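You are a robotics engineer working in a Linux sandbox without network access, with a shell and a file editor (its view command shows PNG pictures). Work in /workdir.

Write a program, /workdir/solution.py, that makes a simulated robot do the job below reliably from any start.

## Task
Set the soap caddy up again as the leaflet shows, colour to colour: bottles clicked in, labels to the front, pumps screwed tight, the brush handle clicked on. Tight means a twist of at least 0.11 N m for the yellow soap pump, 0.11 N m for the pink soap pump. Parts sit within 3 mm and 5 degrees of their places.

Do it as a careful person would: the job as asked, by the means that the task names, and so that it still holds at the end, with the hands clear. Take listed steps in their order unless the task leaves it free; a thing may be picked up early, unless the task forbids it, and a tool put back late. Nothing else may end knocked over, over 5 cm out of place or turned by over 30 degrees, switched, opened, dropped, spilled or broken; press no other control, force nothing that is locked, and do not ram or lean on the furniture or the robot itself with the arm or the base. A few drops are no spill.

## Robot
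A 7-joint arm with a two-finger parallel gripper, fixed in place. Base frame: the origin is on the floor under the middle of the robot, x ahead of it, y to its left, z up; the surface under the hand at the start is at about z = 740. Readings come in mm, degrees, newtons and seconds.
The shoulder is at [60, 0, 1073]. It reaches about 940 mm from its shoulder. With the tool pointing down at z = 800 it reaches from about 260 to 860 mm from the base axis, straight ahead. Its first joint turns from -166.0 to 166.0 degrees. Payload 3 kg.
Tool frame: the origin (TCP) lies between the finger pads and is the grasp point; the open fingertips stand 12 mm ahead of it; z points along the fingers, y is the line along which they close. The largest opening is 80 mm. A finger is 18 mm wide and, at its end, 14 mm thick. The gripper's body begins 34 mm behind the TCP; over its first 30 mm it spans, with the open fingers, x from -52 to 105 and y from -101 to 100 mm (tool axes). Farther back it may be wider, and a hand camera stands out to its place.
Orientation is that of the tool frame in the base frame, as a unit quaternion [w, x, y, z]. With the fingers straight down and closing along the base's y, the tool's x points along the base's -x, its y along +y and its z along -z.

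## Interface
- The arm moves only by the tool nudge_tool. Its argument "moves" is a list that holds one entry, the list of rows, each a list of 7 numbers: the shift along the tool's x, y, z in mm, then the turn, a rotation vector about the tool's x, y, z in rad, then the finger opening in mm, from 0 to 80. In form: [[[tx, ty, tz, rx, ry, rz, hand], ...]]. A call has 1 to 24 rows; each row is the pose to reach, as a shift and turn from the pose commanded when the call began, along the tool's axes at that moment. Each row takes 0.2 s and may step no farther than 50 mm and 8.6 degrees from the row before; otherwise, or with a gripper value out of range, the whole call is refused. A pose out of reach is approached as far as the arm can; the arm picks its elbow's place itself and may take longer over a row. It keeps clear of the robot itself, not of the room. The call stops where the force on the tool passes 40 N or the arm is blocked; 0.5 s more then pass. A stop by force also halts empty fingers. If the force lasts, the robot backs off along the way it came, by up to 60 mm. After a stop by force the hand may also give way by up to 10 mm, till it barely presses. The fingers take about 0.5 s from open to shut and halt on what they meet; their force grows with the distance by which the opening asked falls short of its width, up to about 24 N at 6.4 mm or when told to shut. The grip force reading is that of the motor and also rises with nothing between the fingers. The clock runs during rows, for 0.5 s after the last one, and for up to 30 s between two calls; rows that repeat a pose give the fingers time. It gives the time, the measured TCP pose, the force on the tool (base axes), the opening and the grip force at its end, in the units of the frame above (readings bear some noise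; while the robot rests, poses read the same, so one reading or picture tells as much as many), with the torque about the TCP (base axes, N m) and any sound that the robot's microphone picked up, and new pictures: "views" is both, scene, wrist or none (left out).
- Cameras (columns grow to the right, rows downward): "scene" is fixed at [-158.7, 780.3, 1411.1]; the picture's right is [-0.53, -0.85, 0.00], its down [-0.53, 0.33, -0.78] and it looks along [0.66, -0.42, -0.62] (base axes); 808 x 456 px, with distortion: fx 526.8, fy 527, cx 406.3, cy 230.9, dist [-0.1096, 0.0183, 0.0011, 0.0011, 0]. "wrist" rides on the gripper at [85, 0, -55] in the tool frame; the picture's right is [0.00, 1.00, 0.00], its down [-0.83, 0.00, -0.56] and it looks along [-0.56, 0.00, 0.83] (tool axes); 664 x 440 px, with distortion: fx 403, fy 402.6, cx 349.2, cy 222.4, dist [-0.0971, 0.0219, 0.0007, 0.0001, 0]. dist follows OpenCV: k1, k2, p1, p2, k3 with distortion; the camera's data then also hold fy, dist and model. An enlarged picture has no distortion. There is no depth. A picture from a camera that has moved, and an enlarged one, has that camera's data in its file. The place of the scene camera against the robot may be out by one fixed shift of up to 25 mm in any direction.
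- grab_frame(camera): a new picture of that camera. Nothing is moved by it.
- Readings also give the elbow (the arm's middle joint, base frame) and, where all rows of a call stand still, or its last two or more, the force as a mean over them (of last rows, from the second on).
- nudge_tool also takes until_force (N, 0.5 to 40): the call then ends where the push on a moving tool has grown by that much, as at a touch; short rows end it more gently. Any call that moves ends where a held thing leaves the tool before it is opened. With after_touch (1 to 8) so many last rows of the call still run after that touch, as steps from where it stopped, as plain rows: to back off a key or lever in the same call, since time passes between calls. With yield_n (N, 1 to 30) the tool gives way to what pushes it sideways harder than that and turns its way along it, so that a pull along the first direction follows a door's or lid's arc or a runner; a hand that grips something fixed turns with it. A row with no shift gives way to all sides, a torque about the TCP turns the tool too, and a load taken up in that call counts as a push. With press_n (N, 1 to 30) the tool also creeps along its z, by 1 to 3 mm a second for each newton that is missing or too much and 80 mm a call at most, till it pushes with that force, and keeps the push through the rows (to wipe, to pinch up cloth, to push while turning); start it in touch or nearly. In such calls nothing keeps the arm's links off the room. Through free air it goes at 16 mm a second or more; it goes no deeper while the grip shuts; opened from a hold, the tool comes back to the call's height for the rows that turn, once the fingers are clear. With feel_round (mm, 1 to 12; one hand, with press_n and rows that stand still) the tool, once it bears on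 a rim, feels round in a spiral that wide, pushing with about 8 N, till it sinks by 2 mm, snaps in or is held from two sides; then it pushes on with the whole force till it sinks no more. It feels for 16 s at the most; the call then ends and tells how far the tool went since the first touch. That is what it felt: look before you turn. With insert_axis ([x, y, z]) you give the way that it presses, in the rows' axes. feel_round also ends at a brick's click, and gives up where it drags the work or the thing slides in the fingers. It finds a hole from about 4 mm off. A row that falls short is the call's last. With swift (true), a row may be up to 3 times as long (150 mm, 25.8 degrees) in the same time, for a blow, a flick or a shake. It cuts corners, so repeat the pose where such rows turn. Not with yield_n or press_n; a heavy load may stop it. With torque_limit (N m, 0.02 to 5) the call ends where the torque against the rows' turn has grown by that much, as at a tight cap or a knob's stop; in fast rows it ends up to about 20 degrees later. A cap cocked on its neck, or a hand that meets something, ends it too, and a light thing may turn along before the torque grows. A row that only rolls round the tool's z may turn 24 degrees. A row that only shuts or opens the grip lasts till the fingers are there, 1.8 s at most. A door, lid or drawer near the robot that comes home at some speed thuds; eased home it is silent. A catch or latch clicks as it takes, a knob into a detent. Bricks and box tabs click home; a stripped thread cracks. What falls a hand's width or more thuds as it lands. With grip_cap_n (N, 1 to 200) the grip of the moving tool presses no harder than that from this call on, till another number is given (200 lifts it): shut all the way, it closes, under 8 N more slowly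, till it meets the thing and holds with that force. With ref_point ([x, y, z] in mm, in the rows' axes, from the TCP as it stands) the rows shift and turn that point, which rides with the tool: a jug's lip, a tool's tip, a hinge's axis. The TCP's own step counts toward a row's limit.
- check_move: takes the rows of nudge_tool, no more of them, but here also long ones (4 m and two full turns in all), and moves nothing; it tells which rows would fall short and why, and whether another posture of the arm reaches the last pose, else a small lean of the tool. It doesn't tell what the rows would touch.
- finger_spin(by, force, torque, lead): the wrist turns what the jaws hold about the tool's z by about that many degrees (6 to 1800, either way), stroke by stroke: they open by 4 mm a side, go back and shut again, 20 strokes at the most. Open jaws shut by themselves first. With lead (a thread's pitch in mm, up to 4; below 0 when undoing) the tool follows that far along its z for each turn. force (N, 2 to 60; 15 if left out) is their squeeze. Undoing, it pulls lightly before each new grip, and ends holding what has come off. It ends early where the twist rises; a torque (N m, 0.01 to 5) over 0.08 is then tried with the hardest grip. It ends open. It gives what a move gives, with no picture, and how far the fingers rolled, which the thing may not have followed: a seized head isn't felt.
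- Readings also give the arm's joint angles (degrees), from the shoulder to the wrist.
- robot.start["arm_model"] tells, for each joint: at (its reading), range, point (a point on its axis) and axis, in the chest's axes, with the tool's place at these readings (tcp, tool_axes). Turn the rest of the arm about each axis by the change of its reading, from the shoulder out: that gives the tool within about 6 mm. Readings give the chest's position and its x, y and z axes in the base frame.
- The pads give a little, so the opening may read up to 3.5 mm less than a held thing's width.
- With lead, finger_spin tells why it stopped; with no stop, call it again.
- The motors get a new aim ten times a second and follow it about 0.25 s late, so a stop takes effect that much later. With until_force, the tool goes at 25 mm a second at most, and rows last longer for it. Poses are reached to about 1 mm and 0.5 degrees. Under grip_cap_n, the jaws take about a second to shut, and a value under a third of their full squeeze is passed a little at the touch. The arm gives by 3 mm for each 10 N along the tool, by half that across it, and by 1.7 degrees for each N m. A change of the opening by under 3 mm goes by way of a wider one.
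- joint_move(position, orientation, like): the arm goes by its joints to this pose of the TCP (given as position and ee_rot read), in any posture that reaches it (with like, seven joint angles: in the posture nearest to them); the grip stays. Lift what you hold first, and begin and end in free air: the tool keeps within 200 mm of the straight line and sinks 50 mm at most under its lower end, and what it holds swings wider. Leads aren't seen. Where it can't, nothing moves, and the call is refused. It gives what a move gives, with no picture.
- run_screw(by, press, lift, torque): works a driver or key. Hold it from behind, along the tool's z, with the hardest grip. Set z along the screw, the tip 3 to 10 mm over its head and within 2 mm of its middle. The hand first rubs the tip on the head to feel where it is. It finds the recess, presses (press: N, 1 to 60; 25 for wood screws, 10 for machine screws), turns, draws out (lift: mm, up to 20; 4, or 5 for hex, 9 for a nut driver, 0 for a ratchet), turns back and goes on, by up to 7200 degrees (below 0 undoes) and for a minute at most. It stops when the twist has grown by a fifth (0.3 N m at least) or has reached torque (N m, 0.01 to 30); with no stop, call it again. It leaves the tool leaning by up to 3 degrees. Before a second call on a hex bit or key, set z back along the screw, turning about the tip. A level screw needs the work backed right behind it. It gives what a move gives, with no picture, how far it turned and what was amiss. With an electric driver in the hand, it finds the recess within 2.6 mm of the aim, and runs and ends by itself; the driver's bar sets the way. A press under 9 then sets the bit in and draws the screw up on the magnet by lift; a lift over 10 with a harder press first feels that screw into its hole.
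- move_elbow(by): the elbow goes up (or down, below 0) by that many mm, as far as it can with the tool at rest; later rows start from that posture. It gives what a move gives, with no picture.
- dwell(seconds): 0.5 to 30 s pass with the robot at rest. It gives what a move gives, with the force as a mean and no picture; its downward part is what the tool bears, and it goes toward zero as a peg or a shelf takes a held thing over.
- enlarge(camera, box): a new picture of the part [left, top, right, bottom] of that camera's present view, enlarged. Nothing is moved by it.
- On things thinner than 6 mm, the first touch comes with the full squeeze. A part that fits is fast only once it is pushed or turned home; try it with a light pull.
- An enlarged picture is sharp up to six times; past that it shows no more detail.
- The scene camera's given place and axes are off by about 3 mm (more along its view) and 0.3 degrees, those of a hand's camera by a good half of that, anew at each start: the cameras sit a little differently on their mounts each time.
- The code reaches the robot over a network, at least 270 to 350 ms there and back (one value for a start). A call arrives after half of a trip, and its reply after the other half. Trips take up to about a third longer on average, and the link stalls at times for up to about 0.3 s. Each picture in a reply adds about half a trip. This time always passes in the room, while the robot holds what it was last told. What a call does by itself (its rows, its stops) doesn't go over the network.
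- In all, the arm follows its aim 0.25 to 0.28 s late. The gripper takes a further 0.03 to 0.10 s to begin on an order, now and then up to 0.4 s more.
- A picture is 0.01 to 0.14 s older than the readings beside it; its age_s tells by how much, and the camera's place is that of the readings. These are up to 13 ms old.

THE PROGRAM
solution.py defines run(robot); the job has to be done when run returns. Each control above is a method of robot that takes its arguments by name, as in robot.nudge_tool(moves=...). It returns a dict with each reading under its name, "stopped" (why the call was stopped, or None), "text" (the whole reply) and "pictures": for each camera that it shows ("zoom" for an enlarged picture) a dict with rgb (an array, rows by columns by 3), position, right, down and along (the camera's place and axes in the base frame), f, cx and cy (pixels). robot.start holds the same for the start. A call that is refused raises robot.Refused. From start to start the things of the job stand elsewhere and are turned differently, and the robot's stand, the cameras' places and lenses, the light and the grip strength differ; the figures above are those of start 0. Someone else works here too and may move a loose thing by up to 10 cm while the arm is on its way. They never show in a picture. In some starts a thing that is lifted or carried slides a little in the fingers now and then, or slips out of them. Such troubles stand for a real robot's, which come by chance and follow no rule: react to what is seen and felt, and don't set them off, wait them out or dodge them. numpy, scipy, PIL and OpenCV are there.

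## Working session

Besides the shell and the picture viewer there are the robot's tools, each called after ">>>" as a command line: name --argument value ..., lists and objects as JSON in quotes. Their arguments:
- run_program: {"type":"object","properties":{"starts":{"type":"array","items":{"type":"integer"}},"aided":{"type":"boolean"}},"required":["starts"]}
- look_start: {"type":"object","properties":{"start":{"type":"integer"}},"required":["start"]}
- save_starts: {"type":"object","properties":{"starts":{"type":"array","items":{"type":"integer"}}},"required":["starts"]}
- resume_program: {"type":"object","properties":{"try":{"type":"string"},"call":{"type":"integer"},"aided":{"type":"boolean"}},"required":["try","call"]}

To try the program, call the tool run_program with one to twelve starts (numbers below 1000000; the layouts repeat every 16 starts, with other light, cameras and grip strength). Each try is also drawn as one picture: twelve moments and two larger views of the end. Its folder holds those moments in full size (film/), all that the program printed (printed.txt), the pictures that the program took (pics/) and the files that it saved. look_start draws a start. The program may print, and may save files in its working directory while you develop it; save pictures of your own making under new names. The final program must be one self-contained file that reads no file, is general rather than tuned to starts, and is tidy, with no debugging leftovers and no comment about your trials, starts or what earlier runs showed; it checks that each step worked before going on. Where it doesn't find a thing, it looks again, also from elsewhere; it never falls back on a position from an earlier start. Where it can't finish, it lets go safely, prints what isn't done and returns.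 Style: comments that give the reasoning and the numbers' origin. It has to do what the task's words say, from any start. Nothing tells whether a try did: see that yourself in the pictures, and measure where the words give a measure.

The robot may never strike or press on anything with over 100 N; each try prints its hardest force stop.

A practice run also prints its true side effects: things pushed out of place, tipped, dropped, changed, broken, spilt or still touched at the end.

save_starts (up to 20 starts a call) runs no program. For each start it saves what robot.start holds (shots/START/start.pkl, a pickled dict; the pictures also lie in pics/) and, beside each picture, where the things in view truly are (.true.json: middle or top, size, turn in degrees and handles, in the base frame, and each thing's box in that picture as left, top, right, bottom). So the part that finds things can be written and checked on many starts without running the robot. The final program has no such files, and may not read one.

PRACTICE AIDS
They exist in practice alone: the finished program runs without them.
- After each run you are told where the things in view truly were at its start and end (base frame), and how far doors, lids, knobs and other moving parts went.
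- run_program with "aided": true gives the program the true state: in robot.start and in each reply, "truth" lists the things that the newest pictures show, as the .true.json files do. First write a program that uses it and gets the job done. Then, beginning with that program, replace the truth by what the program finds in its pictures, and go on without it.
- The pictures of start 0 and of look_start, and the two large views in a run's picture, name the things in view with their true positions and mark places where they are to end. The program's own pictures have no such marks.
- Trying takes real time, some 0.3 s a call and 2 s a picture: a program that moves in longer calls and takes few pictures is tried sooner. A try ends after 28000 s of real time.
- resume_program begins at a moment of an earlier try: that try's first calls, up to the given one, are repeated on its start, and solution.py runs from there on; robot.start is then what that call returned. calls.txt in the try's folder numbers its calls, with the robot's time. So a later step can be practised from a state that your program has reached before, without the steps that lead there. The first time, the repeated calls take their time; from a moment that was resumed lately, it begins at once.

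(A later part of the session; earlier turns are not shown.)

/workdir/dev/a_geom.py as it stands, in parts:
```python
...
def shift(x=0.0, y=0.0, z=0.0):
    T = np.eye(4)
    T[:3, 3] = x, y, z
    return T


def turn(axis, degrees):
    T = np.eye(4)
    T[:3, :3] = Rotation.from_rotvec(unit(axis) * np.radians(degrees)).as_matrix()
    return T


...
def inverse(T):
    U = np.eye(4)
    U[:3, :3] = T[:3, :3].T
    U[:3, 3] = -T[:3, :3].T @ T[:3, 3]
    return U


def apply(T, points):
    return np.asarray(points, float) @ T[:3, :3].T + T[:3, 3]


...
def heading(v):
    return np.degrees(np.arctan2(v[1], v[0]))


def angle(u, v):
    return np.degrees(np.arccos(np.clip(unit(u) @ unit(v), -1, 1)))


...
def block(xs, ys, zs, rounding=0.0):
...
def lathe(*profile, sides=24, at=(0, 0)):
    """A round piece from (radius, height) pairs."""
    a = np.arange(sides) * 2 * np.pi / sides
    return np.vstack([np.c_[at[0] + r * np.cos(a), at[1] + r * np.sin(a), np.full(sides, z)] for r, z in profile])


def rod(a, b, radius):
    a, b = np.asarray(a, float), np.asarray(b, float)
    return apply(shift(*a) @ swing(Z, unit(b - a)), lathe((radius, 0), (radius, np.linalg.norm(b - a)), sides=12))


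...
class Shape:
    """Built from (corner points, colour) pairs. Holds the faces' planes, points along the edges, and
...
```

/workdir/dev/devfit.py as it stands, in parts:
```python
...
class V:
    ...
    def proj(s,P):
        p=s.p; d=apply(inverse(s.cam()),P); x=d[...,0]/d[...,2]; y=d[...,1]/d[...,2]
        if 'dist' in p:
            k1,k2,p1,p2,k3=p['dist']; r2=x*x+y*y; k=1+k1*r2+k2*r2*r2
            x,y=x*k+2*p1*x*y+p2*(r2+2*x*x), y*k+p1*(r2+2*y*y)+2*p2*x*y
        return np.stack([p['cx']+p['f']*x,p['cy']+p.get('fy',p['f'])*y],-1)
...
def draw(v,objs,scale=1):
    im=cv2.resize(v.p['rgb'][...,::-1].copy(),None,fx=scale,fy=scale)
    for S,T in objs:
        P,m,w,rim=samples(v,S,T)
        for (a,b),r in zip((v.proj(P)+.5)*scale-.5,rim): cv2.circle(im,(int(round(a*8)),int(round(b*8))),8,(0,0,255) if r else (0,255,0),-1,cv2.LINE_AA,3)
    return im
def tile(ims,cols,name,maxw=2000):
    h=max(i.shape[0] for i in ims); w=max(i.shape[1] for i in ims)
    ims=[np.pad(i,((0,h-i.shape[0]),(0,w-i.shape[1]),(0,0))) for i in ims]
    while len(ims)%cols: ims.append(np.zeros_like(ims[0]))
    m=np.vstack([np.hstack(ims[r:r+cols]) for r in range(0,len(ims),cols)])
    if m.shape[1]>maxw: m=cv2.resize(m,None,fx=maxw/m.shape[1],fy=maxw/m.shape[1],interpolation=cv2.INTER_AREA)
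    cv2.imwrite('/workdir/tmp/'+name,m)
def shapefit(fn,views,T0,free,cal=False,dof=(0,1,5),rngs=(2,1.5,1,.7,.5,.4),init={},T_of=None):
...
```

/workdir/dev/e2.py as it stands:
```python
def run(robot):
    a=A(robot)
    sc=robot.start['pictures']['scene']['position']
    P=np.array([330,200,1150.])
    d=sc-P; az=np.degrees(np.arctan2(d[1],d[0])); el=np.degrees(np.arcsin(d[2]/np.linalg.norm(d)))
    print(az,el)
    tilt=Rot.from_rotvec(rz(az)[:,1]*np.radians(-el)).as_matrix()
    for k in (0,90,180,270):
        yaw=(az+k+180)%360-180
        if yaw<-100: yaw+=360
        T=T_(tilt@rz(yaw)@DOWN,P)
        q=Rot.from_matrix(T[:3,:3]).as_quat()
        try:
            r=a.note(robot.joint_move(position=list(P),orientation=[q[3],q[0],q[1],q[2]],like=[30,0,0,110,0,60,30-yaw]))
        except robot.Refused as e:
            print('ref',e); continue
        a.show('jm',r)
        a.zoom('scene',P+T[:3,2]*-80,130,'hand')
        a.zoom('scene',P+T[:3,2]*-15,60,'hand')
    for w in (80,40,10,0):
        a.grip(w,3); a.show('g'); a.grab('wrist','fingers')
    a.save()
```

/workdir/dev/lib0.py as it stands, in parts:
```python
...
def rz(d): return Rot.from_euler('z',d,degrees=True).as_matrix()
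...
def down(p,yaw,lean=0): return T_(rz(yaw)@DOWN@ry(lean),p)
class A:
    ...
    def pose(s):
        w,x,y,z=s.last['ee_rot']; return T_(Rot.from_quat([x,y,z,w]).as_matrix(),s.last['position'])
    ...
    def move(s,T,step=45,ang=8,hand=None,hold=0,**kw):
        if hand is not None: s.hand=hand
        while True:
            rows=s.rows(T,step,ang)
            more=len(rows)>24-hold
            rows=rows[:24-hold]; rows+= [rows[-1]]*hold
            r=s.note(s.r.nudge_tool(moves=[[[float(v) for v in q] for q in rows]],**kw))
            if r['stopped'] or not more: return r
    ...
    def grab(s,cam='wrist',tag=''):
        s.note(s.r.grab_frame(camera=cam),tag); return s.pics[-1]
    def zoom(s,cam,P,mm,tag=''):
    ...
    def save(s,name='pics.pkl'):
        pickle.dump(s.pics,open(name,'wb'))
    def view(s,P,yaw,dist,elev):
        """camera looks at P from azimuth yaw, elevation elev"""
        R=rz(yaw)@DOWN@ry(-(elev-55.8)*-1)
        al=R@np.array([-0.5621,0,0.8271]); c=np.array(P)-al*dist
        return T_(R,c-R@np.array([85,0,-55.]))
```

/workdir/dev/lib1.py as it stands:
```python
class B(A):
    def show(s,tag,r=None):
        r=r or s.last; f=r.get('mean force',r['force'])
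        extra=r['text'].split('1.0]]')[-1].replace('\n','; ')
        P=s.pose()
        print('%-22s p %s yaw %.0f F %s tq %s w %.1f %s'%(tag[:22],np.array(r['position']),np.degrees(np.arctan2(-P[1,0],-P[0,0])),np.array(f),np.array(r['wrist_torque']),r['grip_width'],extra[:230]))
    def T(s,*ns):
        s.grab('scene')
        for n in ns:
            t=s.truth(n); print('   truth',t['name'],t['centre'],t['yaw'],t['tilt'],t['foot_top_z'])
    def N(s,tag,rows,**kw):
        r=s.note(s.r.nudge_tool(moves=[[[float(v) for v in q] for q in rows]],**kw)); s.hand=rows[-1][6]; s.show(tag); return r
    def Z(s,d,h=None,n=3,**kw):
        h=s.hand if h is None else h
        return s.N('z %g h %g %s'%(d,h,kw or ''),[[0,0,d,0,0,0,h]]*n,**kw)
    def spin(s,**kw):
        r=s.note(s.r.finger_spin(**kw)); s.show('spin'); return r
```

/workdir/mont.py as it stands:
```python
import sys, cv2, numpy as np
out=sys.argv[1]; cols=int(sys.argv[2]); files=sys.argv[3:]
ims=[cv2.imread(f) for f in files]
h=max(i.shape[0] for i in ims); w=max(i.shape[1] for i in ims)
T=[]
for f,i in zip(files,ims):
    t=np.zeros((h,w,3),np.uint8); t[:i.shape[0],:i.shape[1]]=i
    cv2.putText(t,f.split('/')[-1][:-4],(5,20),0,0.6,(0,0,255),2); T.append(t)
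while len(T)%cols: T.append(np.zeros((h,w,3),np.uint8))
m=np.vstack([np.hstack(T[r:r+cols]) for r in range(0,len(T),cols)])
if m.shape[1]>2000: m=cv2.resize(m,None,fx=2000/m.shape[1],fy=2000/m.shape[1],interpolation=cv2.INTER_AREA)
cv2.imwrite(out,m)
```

```bash
cd /workdir; cat runs/022_start12/printed.txt | cut -c1-150 | head -24
```

```text
at handle              p [817.5 198.5 844.3] yaw -42 F [0.2 0.3 0.2] tq [-0.02  0.01 -0.03] w 44.9 
z 0 h 0                p [817.6 198.7 844.5] yaw -42 F [ 0.09 -0.11 -0.08] tq [-0.04  0.    0.01] w 24.4 
lift                   p [818.8 198.7 953.6] yaw -42 F [-0.3 -0.7 -0.7] tq [-0.01  0.01  0.01] w 24.4 
   truth brush handle [819.0, 199.0, 915.0] -42.0 1 [857.0, 973.0]
over                   p [558.6 337.3 904.1] yaw 3 F [-0.1  0.7  0.4] tq [ 0.02 -0.02  0.02] w 24.4 
   truth brush handle [559.0, 338.0, 866.0] 3.0 0 [808.0, 924.0]
   truth brush head [559.0, 336.0, 777.0] 17.0 0 [754.0, 801.0]
z 6 h 0                p [558.6 337.4 898. ] yaw 3 F [ 0.31  0.11 -0.77] tq [0.02 0.03 0.02] w 24.4 
z 1.2 h 0              p [558.9 337.5 897.1] yaw 3 F [ 0.51 -0.17 -0.11] tq [-0.03 -0.01  0.02] w 24.4 
z 1.2 h 0              p [558.6 337.2 896. ] yaw 3 F [ 0.24 -0.27  0.37] tq [-0.02  0.02  0.01] w 24.4 
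z 1.2 h 0              p [558.9 337.1 895.1] yaw 3 F [-0.07 -0.69  1.39] tq [-0.06  0.02 -0.01] w 24.4 
z 1.2 h 0              p [558.8 336.9 893.3] yaw 3 F [-0.03 -0.69  1.4 ] tq [-0.01 -0.01  0.01] w 24.4 
z 1.2 h 0              p [558.7 336.9 892.1] yaw 3 F [-0.08 -0.11 -0.47] tq [ 0.   -0.02 -0.02] w 24.4 
z 1.2 h 0              p [558.9 336.7 891.2] yaw 3 F [-0.02 -0.1  -0.53] tq [-0.03  0.   -0.02] w 24.4 
z 1.2 h 0              p [558.8 336.8 890.4] yaw 3 F [-0.34 -0.12 -0.23] tq [0.   0.   0.03] w 24.4 
z 1.2 h 0              p [558.7 337.1 888.7] yaw 3 F [ 0.04 -0.35 -0.33] tq [ 0.    0.   -0.01] w 24.4 
z 1.2 h 0              p [558.8 336.7 887.6] yaw 3 F [0.06 0.04 0.24] tq [-0.01 -0.01 -0.01] w 24.4 
z 1.2 h 0              p [558.8 336.8 887.4] yaw 3 F [ 0.08 -0.15  2.38] tq [ 0.02 -0.01  0.  ] w 24.4 
z 1.2 h 0              p [558.8 336.9 886.3] yaw 3 F [ 0.13 -0.12  2.9 ] tq [-0.03  0.04  0.  ] w 24.4 ; heard: snap
   truth brush handle [559.0, 337.0, 848.0] 3.0 0 [790.0, 906.0]
   truth brush head [559.0, 337.0, 777.0] 17.0 0 [754.0, 801.0]
z 2 h 0                p [559.  337.1 886.2] yaw 3 F [-0.86 -0.34  6.96] tq [-0.03  0.08  0.04] w 24.4 
z 2 h 0                p [559.4 337.3 886.4] yaw 3 F [-1.45 -0.67 11.1 ] tq [-0.08  0.13  0.02] w 24.4 
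z 0 h 45               p [559.1 337.1 886.4] yaw 3 F [ 0.49 -0.08  0.18] tq [0.   0.02 0.02] w 45.0 
```

```bash
cd /workdir/dev; cat > e16.py <<'EOF'
def run(robot):
    a=B(robot); a.hand=65
    C=np.array([556.1,386.75,0]); cy=-86.59
    def cad(x,z): return C+rz(cy)@np.array([x,0,z])+[0,0,740]
    def go(p,yaw,lean=0,h=1000):
        U=a.pose(); U[2,3]=max(h,U[2,3]); a.move(U)
        a.move(down([p[0],p[1],h],yaw,lean)); T=down(p,yaw,lean); r=a.move(T,step=30); assert not r['stopped']; a.move(T)
    a.hand=50; go([458.4,211.3,790],-76.5); a.Z(0,0,1); a.Z(-40)
    go(cad(-31,14+4+50+50),cy); a.grab('wrist','sponge over'); a.T('scouring sponge','sponge rack')
    a.move(down(cad(-31,14+4+50-8),cy),step=4,until_force=4); a.show('sponge in'); a.T('scouring sponge','sponge rack'); a.grab('wrist','sponge in')
    a.Z(0,36,1); a.Z(-45);a.Z(-45); a.T('scouring sponge','sponge rack'); a.grab('wrist','sponge done'); a.zoom('scene',cad(-31,40),70,'done')
    for P,yaw,el in (([687,663,873],40,35),([687,663,873],20,45),([687,663,873],70,45),([777,236,800],20,40),([777,236,800],60,40),([777,236,800],-20,45),([777,236,800],-42,80)):
        a.move(a.view(P,yaw+180,400 if P[2]>850 else 260,el)); a.grab('wrist','look')
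    a.save()
EOF
sed -i 's/a.view(P,yaw+180/a.view(P,yaw/' e16.py; grep -n "view(" e2.py | head; cat lib0.py lib1.py e16.py > ../solution.py
```

```text
(no output)
```

```bash
cd /workdir/dev; cat e1.py | head -40; python - <<'EOF'
exec(open('/workdir/dev/lib0.py').read())
class F(A):
    def __init__(s): pass
a=F()
for P,yaw,el in (([687,663,873],40,35),([687,663,873],20,45),([687,663,873],70,45),([777,236,800],20,40),([777,236,800],60,40),([777,236,800],-20,45),([777,236,800],-42,80)):
    T=a.view(P,yaw,400 if P[2]>850 else 260,el); print(T[:3,3],T[:3,2],T[:3,:3]@[-0.5621,0,0.8271])
EOF
```

```text
def run(robot):
    a=A(robot)
    print(a.view([0,0,0],0,200,90), a.view([0,0,0],0,200,40))
    tr={t['name']:t for t in robot.start['truth']}
    def look(name,P,yaw,dist,elev,mm):
        T=a.view(P,yaw,dist,elev)
        U=a.pose(); U[2,3]=max(U[2,3],980); a.move(U)
        V=T.copy(); V[2,3]=max(V[2,3],980); a.move(V)
        r=a.move(T); a.show(name,r); print(T[:3,3])
        a.grab('wrist',name)
        a.zoom('wrist',P,mm,name)
    c=np.array(tr['soap caddy']['centre']); y=tr['soap caddy']['yaw']
    ex=rz(y)[:,0]
    print(robot.check_move(moves=[[[0,0,100,0,0,0,80],[-900,0,100,0,0,0,80]]]))
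    look('caddy',c,y+90,300,85,165)
    look('caddyL',c-ex*75,y+90,230,80,85)
    look('caddyR',c+ex*75,y+90,230,80,85)
    look('caddyL',c-ex*75,y+90,270,50,85)
    look('caddyR',c+ex*75,y+90,270,50,85)
    look('caddyR',c+ex*75,y+0,270,55,85)
    look('caddyL',c-ex*75,y+180,270,55,85)
    for n,mm in [('sponge rack',55),('scouring sponge',55),('brush head',35),('dish soap bottle',70),('hand soap bottle',70),('pink soap pump',80)]:
        c=np.array(tr[n]['centre']); az=np.degrees(np.arctan2(c[1],c[0]-60))
        look(n,c,az,250,85,mm)
        look(n,c,az-50,290,50,mm)
        look(n,c,az+50,290,50,mm)
    a.save()
[ 511.82  516.01 1081.2 ] [ 0.27  0.23 -0.93] [ 0.63  0.53 -0.57]
[ 509.35  598.34 1117.75] [ 0.18  0.06 -0.98] [ 0.66  0.24 -0.71]
[ 622.34  485.35 1117.75] [ 0.06  0.18 -0.98] [ 0.24  0.66 -0.71]
[680.76 200.97 937.35] [ 0.26  0.09 -0.96] [ 0.72  0.26 -0.64]
[725.79 147.31 937.35] [ 0.14  0.24 -0.96] [ 0.38  0.66 -0.64]
[692.38 266.8  945.75] [ 0.18 -0.06 -0.98] [ 0.66 -0.24 -0.71]
[784.31 229.42 971.05] [-0.3   0.27 -0.91] [ 0.13 -0.12 -0.98]
```

>>> resume_program --try "007_start12" --call 27 --aided true

```text
start 12: the program ran to its end; ended at 81 s after 35 calls; force stops 0; side effects: none; picture: runs/023_start12/film.png
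truly, at the start (base frame, mm): soap caddy middle [556.0, 387.0, 760.0], turned -87.0 degrees; sponge rack middle [289.0, 603.0, 763.0], turned 130.0 degrees; scouring sponge middle [459.0, 211.0, 768.0], turned -76.0 degrees; brush head middle [235.0, 478.0, 763.0], turned 141.0 degrees; dish soap bottle middle [390.0, 778.0, 796.0], turned -171.0 degrees; yellow soap pump middle [729.0, 265.0, 811.0], turned -42.0 degrees; hand soap bottle middle [409.0, 541.0, 796.0], turned -51.0 degrees; pink soap pump middle [770.0, 228.0, 811.0], turned -42.0 degrees; brush handle middle [818.0, 199.0, 806.0], turned -42.0 degrees
truly, at the end (base frame, mm): soap caddy middle [556.0, 387.0, 760.0], turned -87.0 degrees; sponge rack middle [555.0, 418.0, 777.0], turned 94.0 degrees; scouring sponge middle [554.0, 419.0, 786.0], turned -86.0 degrees; brush head middle [235.0, 478.0, 763.0], turned 141.0 degrees; dish soap bottle middle [390.0, 778.0, 796.0], turned -171.0 degrees; yellow soap pump middle [729.0, 265.0, 811.0], turned -42.0 degrees; hand soap bottle middle [409.0, 541.0, 796.0], turned -51.0 degrees; pink soap pump middle [770.0, 228.0, 811.0], turned -42.0 degrees; brush handle middle [818.0, 199.0, 806.0], turned -42.0 degrees; drying stand middle [777.0, 236.0, 781.0], turned -42.0 degrees
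z 0 h 0                p [458.4 211.5 790.1] yaw -77 F [ 0.17  0.06 -0.02] tq [ 0.01 -0.02 -0.03] w 26.4 
z -40 h 0              p [457.5 210.7 829.9] yaw -77 F [-0.14 -0.11  0.23] tq [-0.03 -0.02 -0.02] w 26.4 
   truth scouring sponge [553.0, 416.0, 837.0] -87.0 0 [809.0, 865.0]
   truth sponge rack [555.0, 418.0, 777.0] 93.0 0 [754.0, 800.0]
sponge in              p [554.8 418.9 811.4] yaw -87 F [-0.8  0.2  0.7] tq [ 0.   -0.02  0.03] w 26.4 ; stopped in row 14: the force on the tool changed by as much as was asked; the commanded pose now lies on the row's line, as far along as the tool got
   truth scouring sponge [554.0, 419.0, 789.0] -86.0 1 [761.0, 818.0]
   truth sponge rack [555.0, 418.0, 777.0] 94.0 0 [754.0, 800.0]
z 0 h 36               p [554.7 419.  811.5] yaw -87 F [-0.05 -0.17  0.73] tq [ 0.04 -0.02  0.03] w 36.1 
z -45 h 36             p [555.  418.4 856.1] yaw -87 F [ 0.16 -0.34  0.62] tq [-0.04 -0.02 -0.02] w 36.1 
z -45 h 36             p [554.8 419.5 900.6] yaw -87 F [-0.36 -0.21  0.73] tq [ 0.02 -0.01  0.02] w 36.1 
   truth scouring sponge [554.0, 419.0, 786.0] -86.0 0 [758.0, 814.0]
   truth sponge rack [555.0, 418.0, 777.0] 94.0 0 [754.0, 800.0]
```

```bash
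cd /workdir; python mont.py tmp/m.png 4 $(ls runs/023_start12/pics/*wrist.png | tail -10) $(ls runs/023_start12/pics/*zoom.png | tail -1)
```

```text
(no output)
```

View /workdir/tmp/m.png

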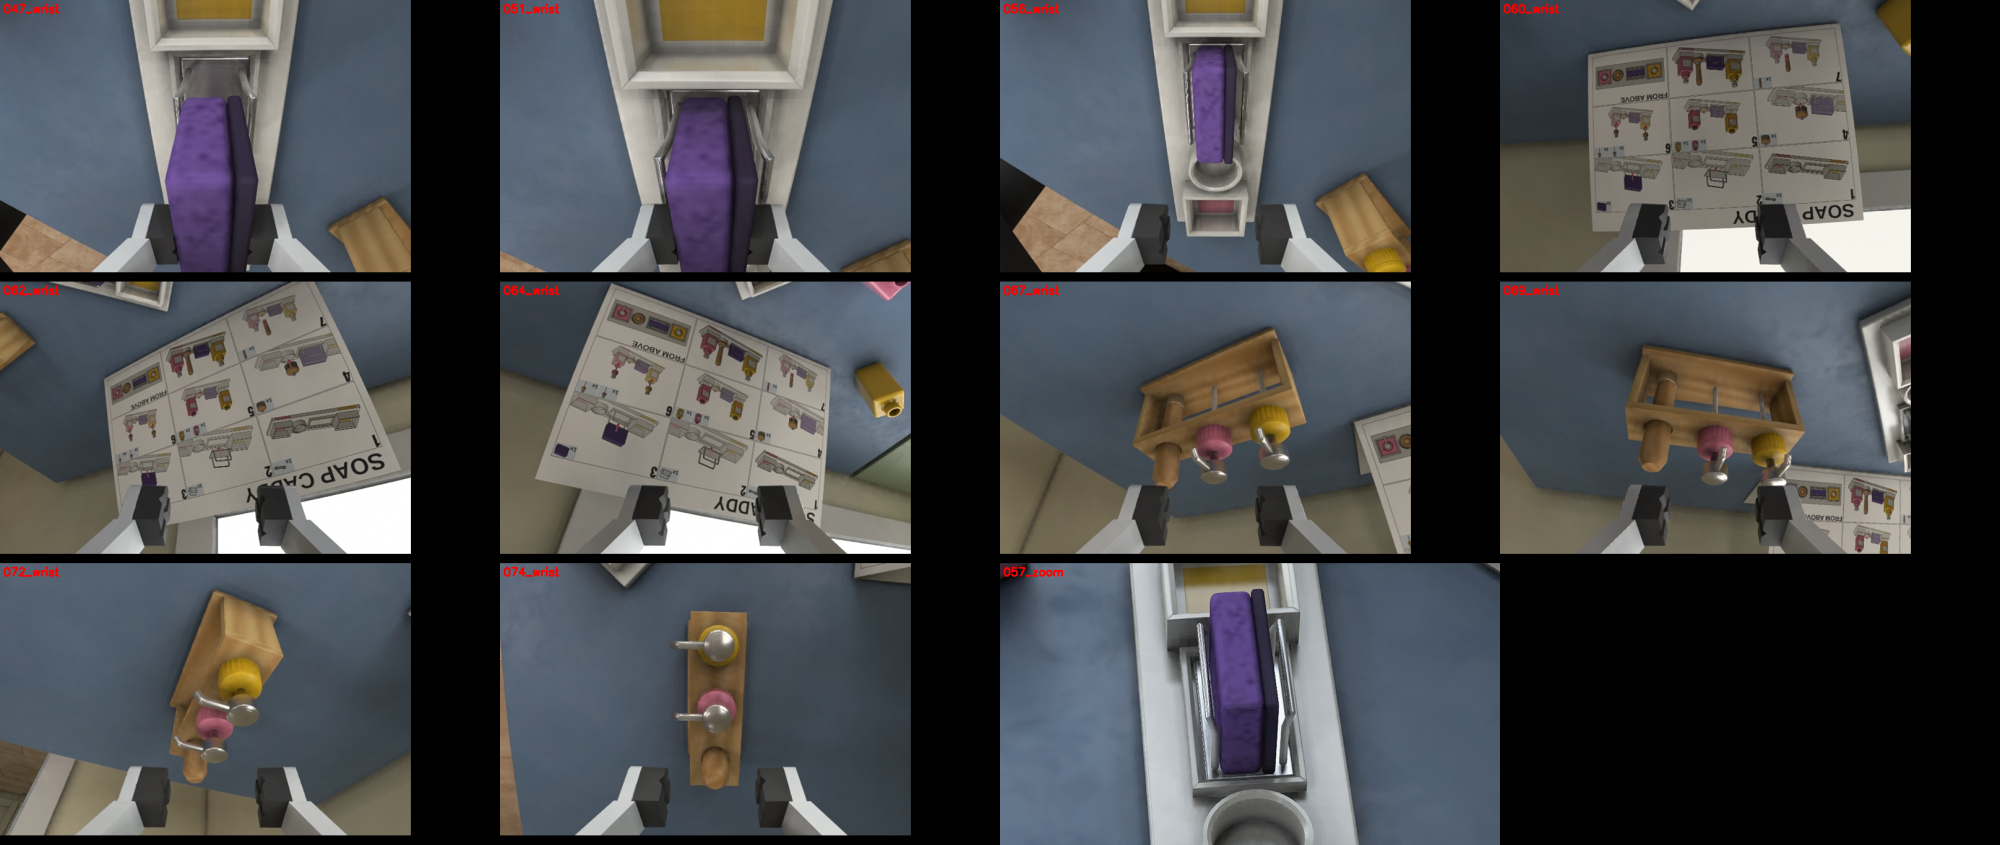

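```bash
cd /workdir/dev; cat f3.py | head -50; python - <<'EOF'
import pickle
for r in ('004','022','023','007','019'):
    P=pickle.load(open(f'/workdir/runs/{r}_start12/pics.pkl','rb'))
    print(r,[(i,p['kind'],p['tag']) for i,p in enumerate(P) if 'pump' in p['tag'] or 'handle' in p['tag'] or 'look' in p['tag'] or 'done' in p['tag']])
EOF
python ../mont.py ../tmp/m.png 3 $(ls ../runs/004_start12/pics/*zoom.png | tail -3) $(ls ../runs/022_start12/pics/*zoom.png | tail -3)  $(ls ../runs/007_start12/pics/*wrist.png | tail -2) $(ls ../runs/007_start12/pics/*zoom.png | tail -2|head -1)
```

```text
exec(open('/workdir/dev/devfit.py').read())
A_=pickle.load(open('../runs/004_start12/pics.pkl','rb'))
Zs=[p for p in A_ if p['kind']=='zoom']
C=pickle.load(open('C12.pkl','rb'))
vs=[V(p) for p in Zs if p['tag'].startswith('sponge rack')]
for v in vs: v.C=C
S,T,_=shapefit(rack,vs,shift(288.6,603.3,740)@turn(Z,129.5),'t x y h k xt yt L W h2'.split(),rngs=(1,1,1,1,.7,.7,.5,.4,.4),init=dict(x=31,xt=29,y=17,yt=20.5,h=43.5,h2=43.5,r=2,k=34,t=4))
tile([draw(v,[(S,T)],1.5)[80:600,200:800] for v in vs],3,'a.png')
004 [(46, 'wrist', 'pink soap pump'), (47, 'zoom', 'pink soap pump:wrist'), (48, 'wrist', 'pink soap pump'), (49, 'zoom', 'pink soap pump:wrist'), (50, 'wrist', 'pink soap pump'), (51, 'zoom', 'pink soap pump:wrist')]
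022 [(1, 'wrist', 'handle open'), (3, 'wrist', 'handle held'), (5, 'wrist', 'handle over'), (6, 'zoom', 'handle over:wrist'), (10, 'wrist', 'done'), (11, 'zoom', 'done:wrist'), (12, 'zoom', 'done:scene')]
023 [(6, 'wrist', 'sponge done'), (7, 'zoom', 'done:scene'), (8, 'wrist', 'look'), (9, 'wrist', 'look'), (10, 'wrist', 'look'), (11, 'wrist', 'look'), (12, 'wrist', 'look'), (13, 'wrist', 'look'), (14, 'wrist', 'look')]
007 [(32, 'wrist', 'pink soap pump open'), (33, 'zoom', 'pink soap pump open:scene'), (34, 'wrist', 'pink soap pump held'), (35, 'zoom', 'pink soap pump held:scene'), (37, 'wrist', 'pink soap pump over'), (38, 'zoom', 'pink soap pump over:scene')]
019 [(9, 'wrist', 'handle open'), (11, 'wrist', 'handle held'), (13, 'wrist', 'handle over'), (14, 'zoom', 'handle over:wrist')]
```

View /workdir/tmp/m.png

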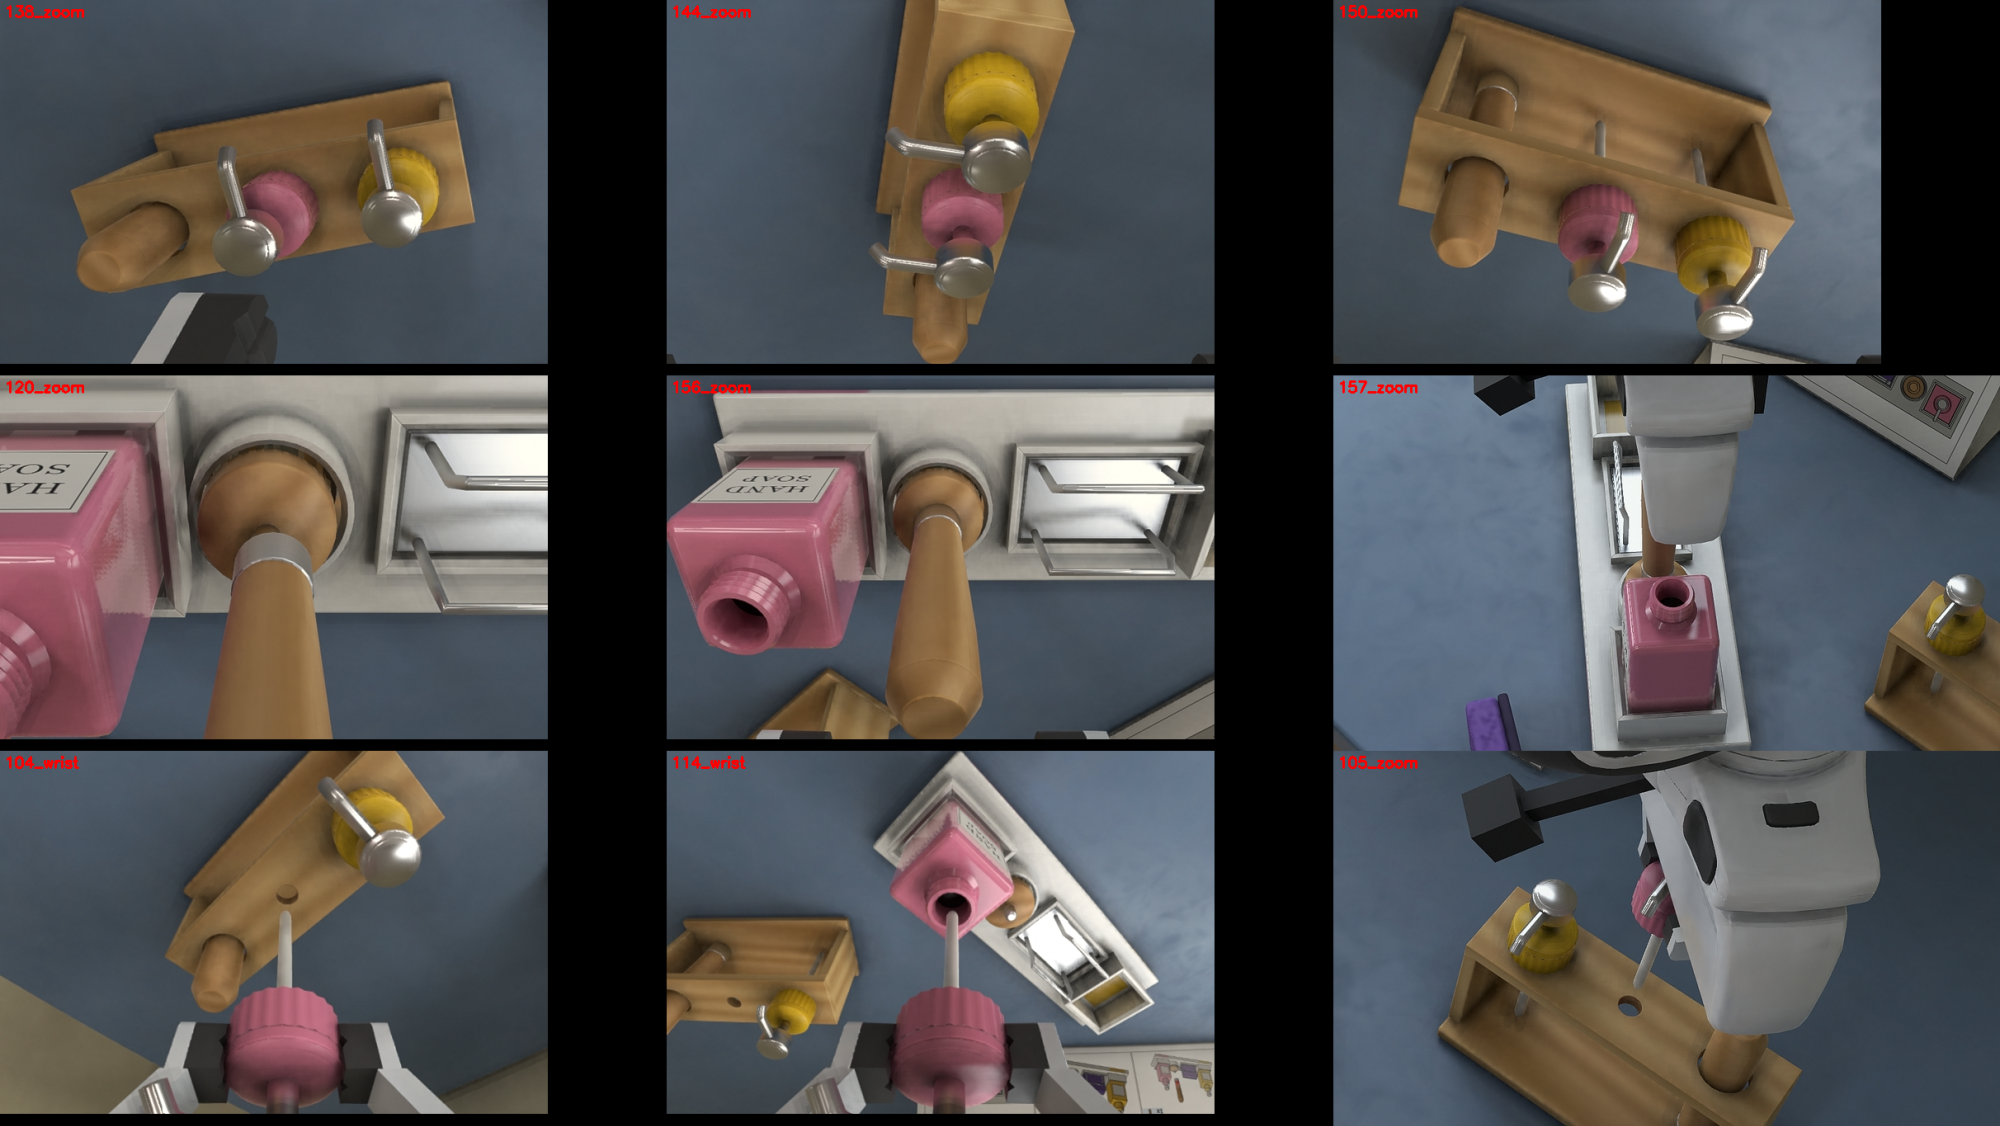

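```bash
cd /workdir/dev; cat >> shapes_dev.py <<'EOF'
def stand(L=85.,W=35.,t=8.,L2=85.,W2=26.,H=82.,t2=8.,e=8.,c='wood'):
    return Shape([(block((-L,L),(-W,W),(0,t),1.5),c),(block((-L2,L2),(-W2,W2),(H-t2,H)),c),(block((-L2,-L2+e),(-W2,W2),(t-1,H-t2+1)),c),(block((L2-e,L2),(-W2,W2),(t-1,H-t2+1)),c)])
def pump(R=16.6,h1=18.,h2=21.,r2=13.,rs=4.5,z0=34.,rh=12.,z1=45.5,H=48.,rt=7.,rp=3.,zs=42.,y1=29.,zs1=42.,y2=35.,z2=36.,tube=3.,c='pink'):
    return Shape([(lathe((R,0),(R,h1),(r2,h2),sides=32),c),(lathe((rs,h2-1),(rs,z0+1),sides=16),'steel'),(lathe((rh,z0),(rh,z1),(rt,H)),'steel'),
                  (rod((0,-8,zs),(0,-y1,zs1),rp),'steel'),(rod((0,-y1,zs1),(0,-y2,z2),rp),'steel'),(lathe((tube,-70),(tube,1),sides=12),'white')])
def handle(rf=9.,hf=13.,r0=9.5,r1=11.5,z1=50.,R=12.5,z2=100.,r3=11.,z3=110.,r4=7.,H=116.):
    return Shape([(lathe((rf,0),(rf,hf)),'steel'),(lathe((r0,hf),(r1,z1),(R,z2),(r3,z3),(r4,H)),'wood')])
def leaflet(L=170.,H=280.,lean=20.,t=3.):
    return Shape([(apply(turn(X,-lean),block((-L,L),(0,t),(0,H))),'white')])
EOF
cat > f4.py <<'EOF'
exec(open('/workdir/dev/devfit.py').read())
A_=pickle.load(open('../runs/004_start12/pics.pkl','rb')); B_=pickle.load(open('../runs/023_start12/pics.pkl','rb')); D_=pickle.load(open('../runs/022_start12/pics.pkl','rb')); E_=pickle.load(open('../runs/007_start12/pics.pkl','rb'))
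C=pickle.load(open('C12.pkl','rb'))
vs=[V(p) for p in [A_[47],A_[49],A_[51]]+B_[11:15]+[A_[46],A_[48],A_[50]]]
for v in vs: v.C=C
S,T,_=shapefit(stand,vs,shift(777,235.6,740)@turn(Z,-42),'L W t L2 W2 H t2 e'.split(),rngs=(2,3,3,2,1.5,1,.7,.5,.4))
objs=[(S,T)]
S2,T2,_=shapefit(pump,vs[:7],T@shift(0,0,82),'R h1 h2 r2 rs z0 rh z1 H rt rp zs y1 zs1 y2 z2 tube'.split(),rngs=(1,1.5,1.5,1,1,.7,.5,.4))
S3,T3,_=shapefit(pump,vs[:7],T@shift(-55,0,82),'R h1 h2 r2 rs z0 rh z1 H rt rp zs y1 zs1 y2 z2 tube'.split(),rngs=(1,1.5,1.5,1,1,.7,.5,.4))
S4,T4,_=shapefit(handle,vs[:7],T@shift(55,0,8),'r1 R z2 r3 z3 r4 H'.split(),rngs=(1,1.5,1.5,1,1,.7,.5,.4),dof=(0,1))
print(inverse(T)@T2[:,3],inverse(T)@T3[:,3],inverse(T)@T4[:,3])
ws=[V(p) for p in D_[10:12]]
for v in ws: v.C=C
S5,T5,_=shapefit(handle,ws,shift(559,337,790),'rf hf r0 r1 R z2 r3 z3 r4'.split(),rngs=(1,1.5,1.5,1,1,.7,.5,.4),dof=(0,1))
objs+=[(S2,T2),(S3,T3),(S4,T4)]
tile([draw(v,objs,1.5) for v in vs[:5]]+[draw(ws[1],[(S5,T5)],1.5)],2,'a.png')
ls=[V(p) for p in B_[8:11]]
for v in ls: v.C=C
for v in ls: print(v.p['rgb'].shape)
EOF
export OMP_NUM_THREADS=1 OPENBLAS_NUM_THREADS=1; time python f4.py
```

```text
stand median res 0.078 pos [776.57 235.61 740.  ] yaw -41.85 C [ 1.25  2.17 -0.14] [ 0.21 -0.01  0.01]
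    {'L': 85.06, 'W': 34.87, 't': 7.17, 'L2': 84.88, 'W2': 24.88, 'H': 81.83, 't2': 7.57, 'e': 7.76}
pump median res 0.077 pos [776.77 235.63 822.  ] yaw -41.21 C [ 1.25  2.17 -0.14] [ 0.21 -0.01  0.01]
    {'R': 17.05, 'h1': 17.99, 'h2': 20.88, 'r2': 13.49, 'rs': 3.83, 'z0': 34.89, 'rh': 11.39, 'z1': 46.04, 'H': 47.86, 'rt': 6.91, 'rp': 2.46, 'zs': 42.94, 'y1': 29.5, 'zs1': 42.63, 'y2': 35.19, 'z2': 36.27, 'tube': 2.89}
pump median res 0.081 pos [735.79 272.28 822.  ] yaw -41.37 C [ 1.25  2.17 -0.14] [ 0.21 -0.01  0.01]
    {'R': 17.02, 'h1': 17.82, 'h2': 20.79, 'r2': 13.6, 'rs': 4.12, 'z0': 35.04, 'rh': 11.35, 'z1': 45.92, 'H': 47.64, 'rt': 6.83, 'rp': 2.71, 'zs': 42.28, 'y1': 29.18, 'zs1': 42.45, 'y2': 35.09, 'z2': 36.04, 'tube': 2.91}
handle median res 0.081 pos [817.65 198.91 748.  ] yaw -41.85 C [ 1.25  2.17 -0.14] [ 0.21 -0.01  0.01]
    {'r1': 11.62, 'R': 12.6, 'z2': 100.28, 'r3': 12.14, 'z3': 108.87, 'r4': 7.74, 'H': 116.03}
[ 0.14  0.15 82.    1.  ] [-54.85   0.11  82.     1.  ] [55.09  0.07  8.    1.  ]
handle median res 0.05 pos [558.52 336.3  790.  ] yaw 0.0 C [ 1.25  2.17 -0.14] [ 0.21 -0.01  0.01]
    {'rf': 9.71, 'hf': 13.51, 'r0': 10.07, 'r1': 11.46, 'R': 12.79, 'z2': 99.57, 'r3': 12.43, 'z3': 108.36, 'r4': 7.83}
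(440, 664, 3)
(440, 664, 3)
(440, 664, 3)
real	0m28.897s
user	0m26.718s
sys	0m2.094s
```

View /workdir/tmp/a.png

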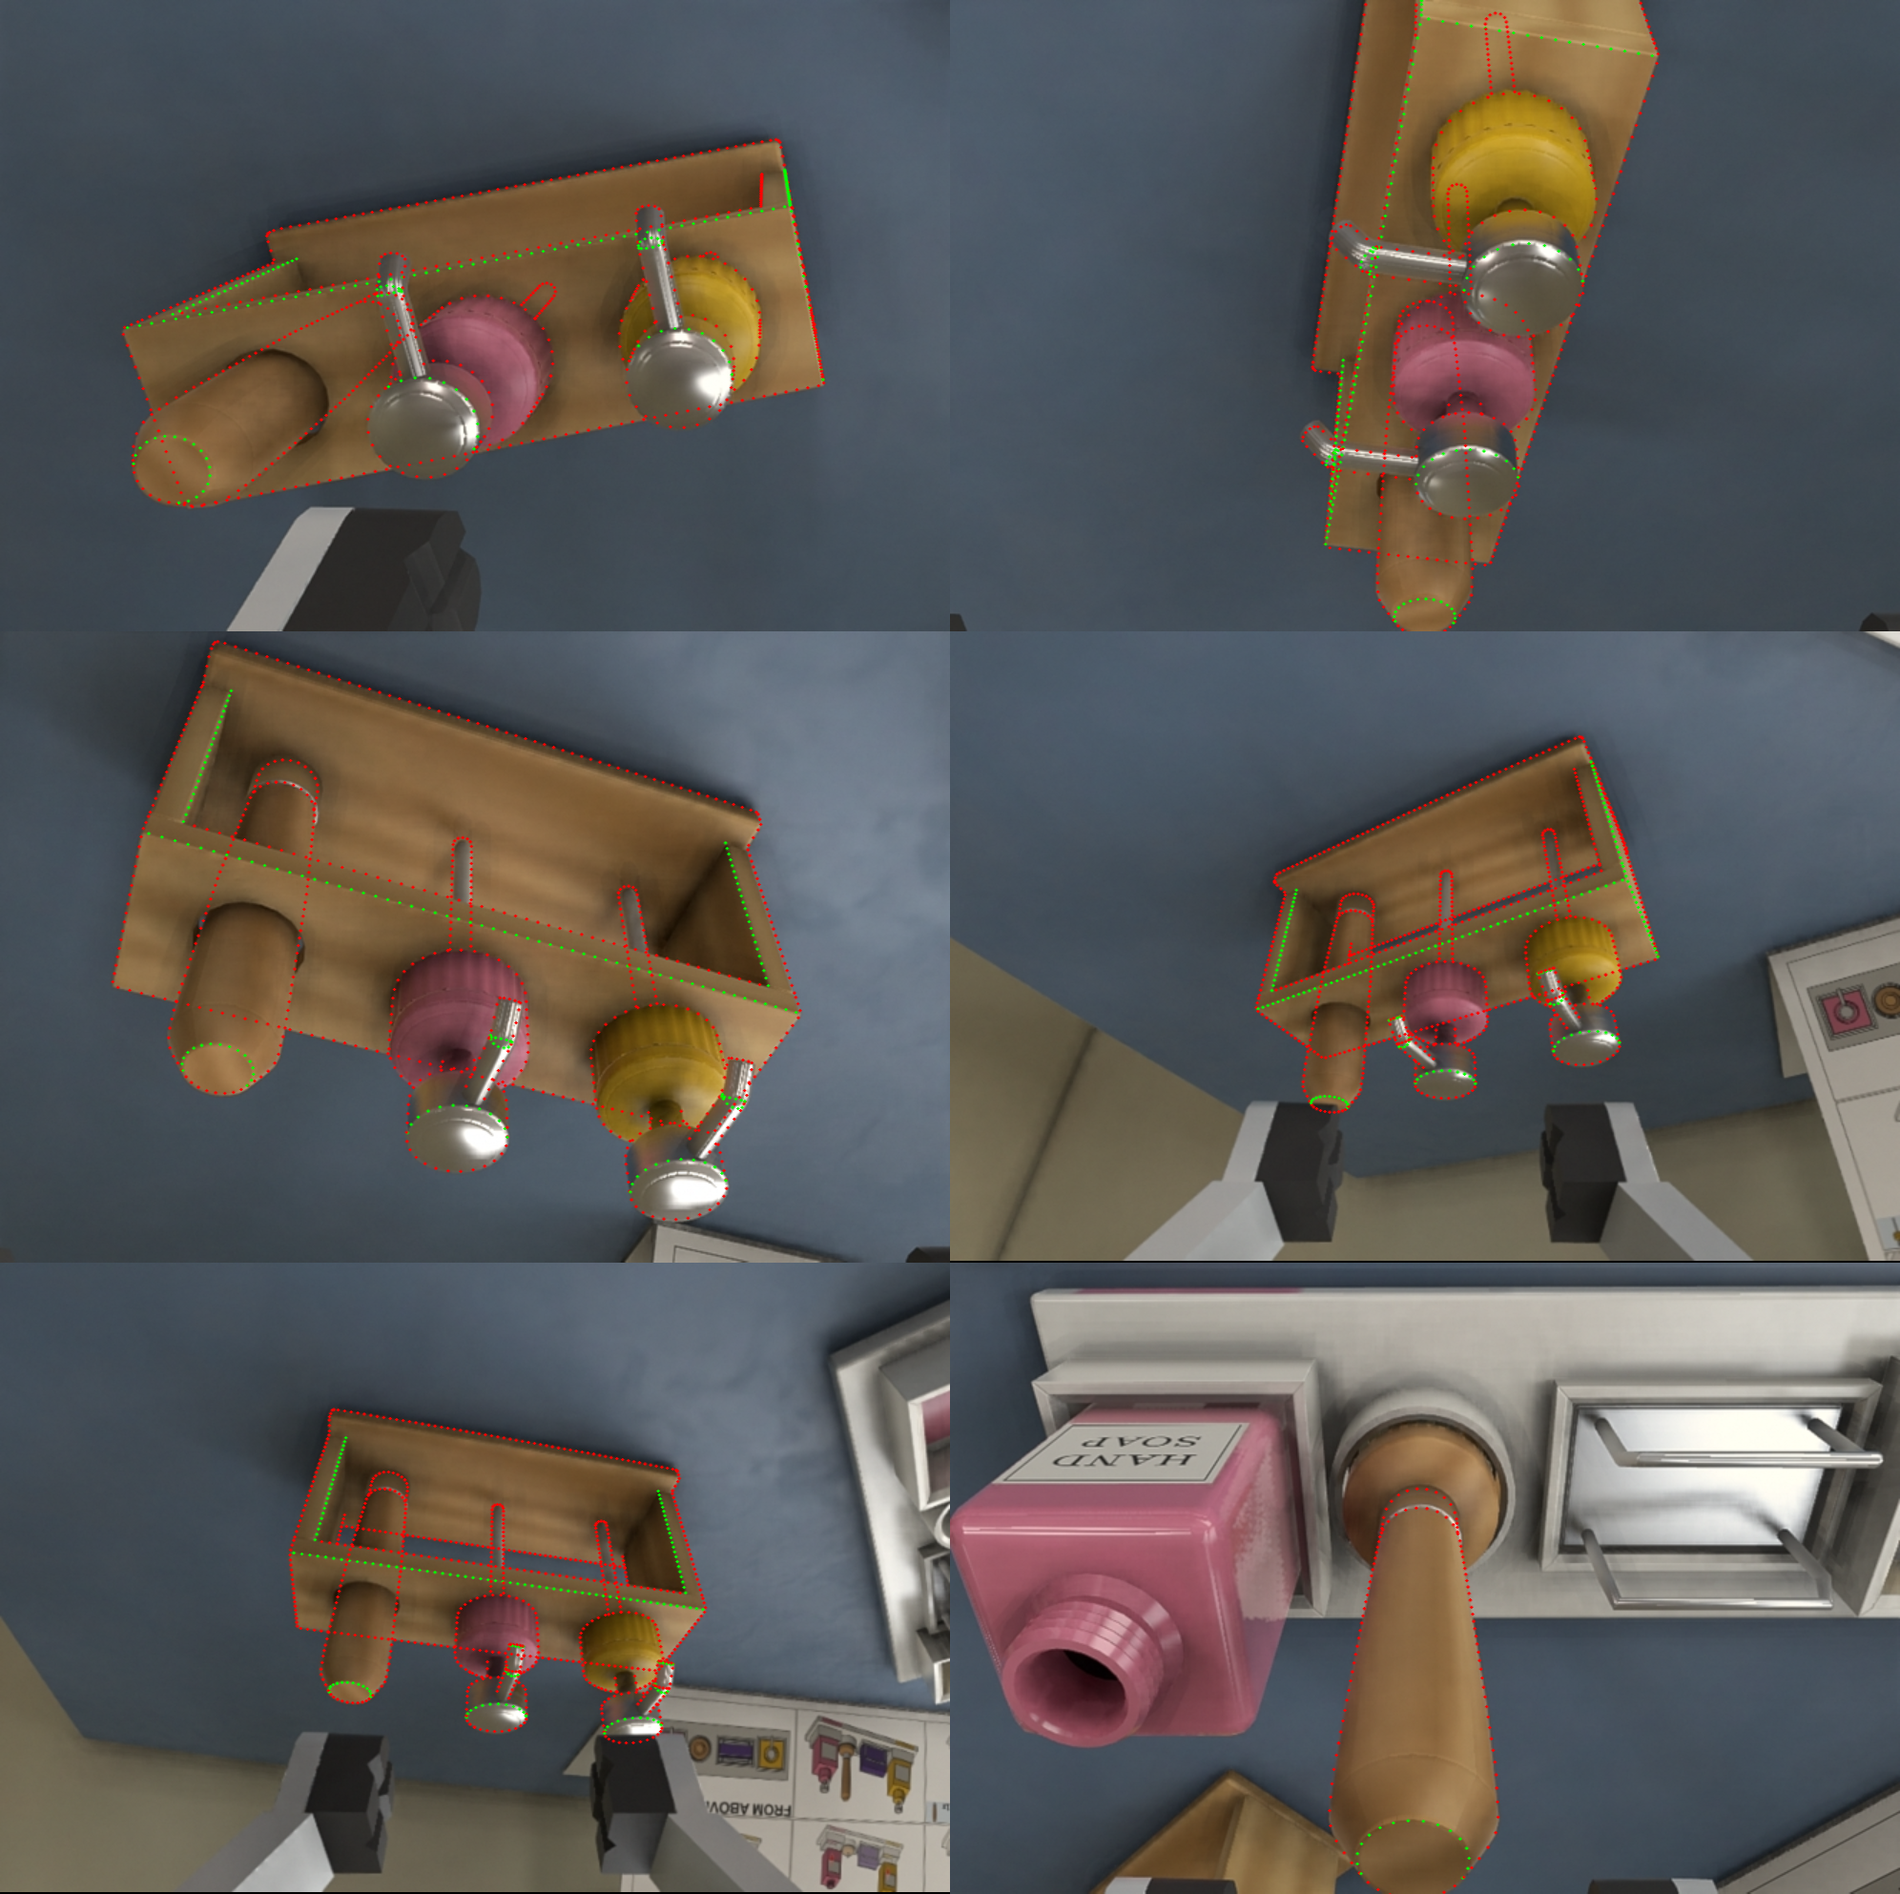

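```bash
cd /workdir/dev; cat > f5.py <<'EOF'
exec(open('/workdir/dev/devfit.py').read())
from scipy.optimize import least_squares
B_=pickle.load(open('../runs/023_start12/pics.pkl','rb'))
C=pickle.load(open('C12.pkl','rb'))
ls=[V(p) for p in B_[8:11]]
for v in ls: v.C=C
obs=[[(0,144,87),(1,168,156),(2,179,4)],[(0,548,37),(2,535,137)],[(0,149,373),(1,226,398),(2,58,321)],[(0,587,354),(1,648,305),(2,519,397)]]
Ps=[]
for o in obs:
    r=least_squares(lambda P:np.concatenate([ls[i].proj(P)-(u,v) for i,u,v in o]),[687,663,873]); print(r.x,np.abs(r.fun).max()); Ps.append(r.x)
Ps=np.array(Ps); print(np.linalg.norm(Ps[0]-Ps[1]),np.linalg.norm(Ps[0]-Ps[2]),heading(Ps[0]-Ps[1]),angle(Ps[2]-Ps[0],Z))
m=(Ps[0]+Ps[1])/2
S,T,_=shapefit(leaflet,ls,shift(m[0],m[1],740)@turn(Z,heading(Ps[0]-Ps[1])),'L H lean'.split(),rngs=(4,4,3,2,1.5,1,1),init=dict(L=np.linalg.norm(Ps[0]-Ps[1])/2,H=np.linalg.norm(Ps[0]-Ps[2]),lean=angle(Ps[2]-Ps[0],Z)))
print(inverse(T)@[687,663,873,1])
sc=V(B_[0]) if B_[0]['kind']=='scene' else V([p for p in B_ if p['kind']=='scene'][0])
tile([draw(v,[(S,T)],1.) for v in ls+[sc]],2,'a.png')
EOF
export OMP_NUM_THREADS=1 OPENBLAS_NUM_THREADS=1; time python f5.py; grep -o '"name": "[a-z ]*"' -h ../shots/*/pics/*.true.json | sort | uniq -c; python - <<'EOF'
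import json,glob
for s in range(16):
    d={}
    for f in glob.glob(f'/workdir/shots/{s}/pics/*.true.json'):
        for t in json.load(open(f))['things']: d[t['name']]=t
    print(s,[(n,d[n]['centre'],d[n]['size'],d[n]['yaw']) for n in ('leaflet','drying stand') if n in d], d['soap caddy']['centre'],d['soap caddy']['yaw'])
EOF
```

```text
[780.55 450.56 739.53] 1.3416140136853016
[464.75 725.66 748.15] 1.9252474639505408
[916.42 583.18 985.91] 13.327243274847717
[ 565.31  841.72 1004.76] 3.8848508875132666
418.91253410011444 311.0457185152077 -41.05922770698858 37.617912202455216
leaflet median res 0.218 pos [623.25 591.3  740.  ] yaw -42.07 C [ 1.25  2.17 -0.14] [ 0.21 -0.01  0.01]
    {'L': 207.64, 'H': 308.36, 'lean': 36.37}
[ -0.72  95.93 133.     1.  ]
     32 "name": "brush handle"
     32 "name": "brush head"
     32 "name": "dish soap bottle"
     14 "name": "drying stand"
     32 "name": "hand soap bottle"
     32 "name": "pink soap pump"
     32 "name": "scouring sponge"
     32 "name": "soap caddy"
     32 "name": "sponge rack"
     32 "name": "yellow soap pump"
0 [('drying stand', [762.0, 293.0, 781.0], [170.0, 70.0, 82.0], -70.0)] [565.0, 379.0, 760.0] -144.0
1 [] [495.0, 372.0, 760.0] -41.0
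2 [] [494.0, 249.0, 760.0] 32.0
3 [('drying stand', [703.0, 203.0, 781.0], [170.0, 70.0, 82.0], -51.0)] [414.0, 318.0, 760.0] 30.0
4 [('drying stand', [676.0, 338.0, 781.0], [170.0, 70.0, 82.0], -13.0)] [452.0, 476.0, 760.0] -97.0
5 [('drying stand', [592.0, 166.0, 781.0], [170.0, 70.0, 82.0], -31.0)] [379.0, 319.0, 760.0] -152.0
6 [('drying stand', [734.0, 81.0, 781.0], [170.0, 70.0, 82.0], -34.0)] [560.0, 293.0, 760.0] 60.0
7 [('drying stand', [737.0, 29.0, 781.0], [170.0, 70.0, 82.0], -26.0)] [531.0, 301.0, 760.0] -26.0
8 [] [536.0, 285.0, 760.0] -42.0
9 [] [607.0, 467.0, 760.0] -35.0
10 [] [539.0, 383.0, 760.0] -160.0
11 [('drying stand', [766.0, 108.0, 781.0], [170.0, 70.0, 82.0], -57.0)] [606.0, 410.0, 760.0] -37.0
12 [] [556.0, 387.0, 760.0] -87.0
13 [] [447.0, 355.0, 760.0] -139.0
14 [] [563.0, 352.0, 760.0] -34.0
15 [] [492.0, 341.0, 760.0] -39.0
real	0m1.344s
user	0m1.126s
sys	0m0.156s
```

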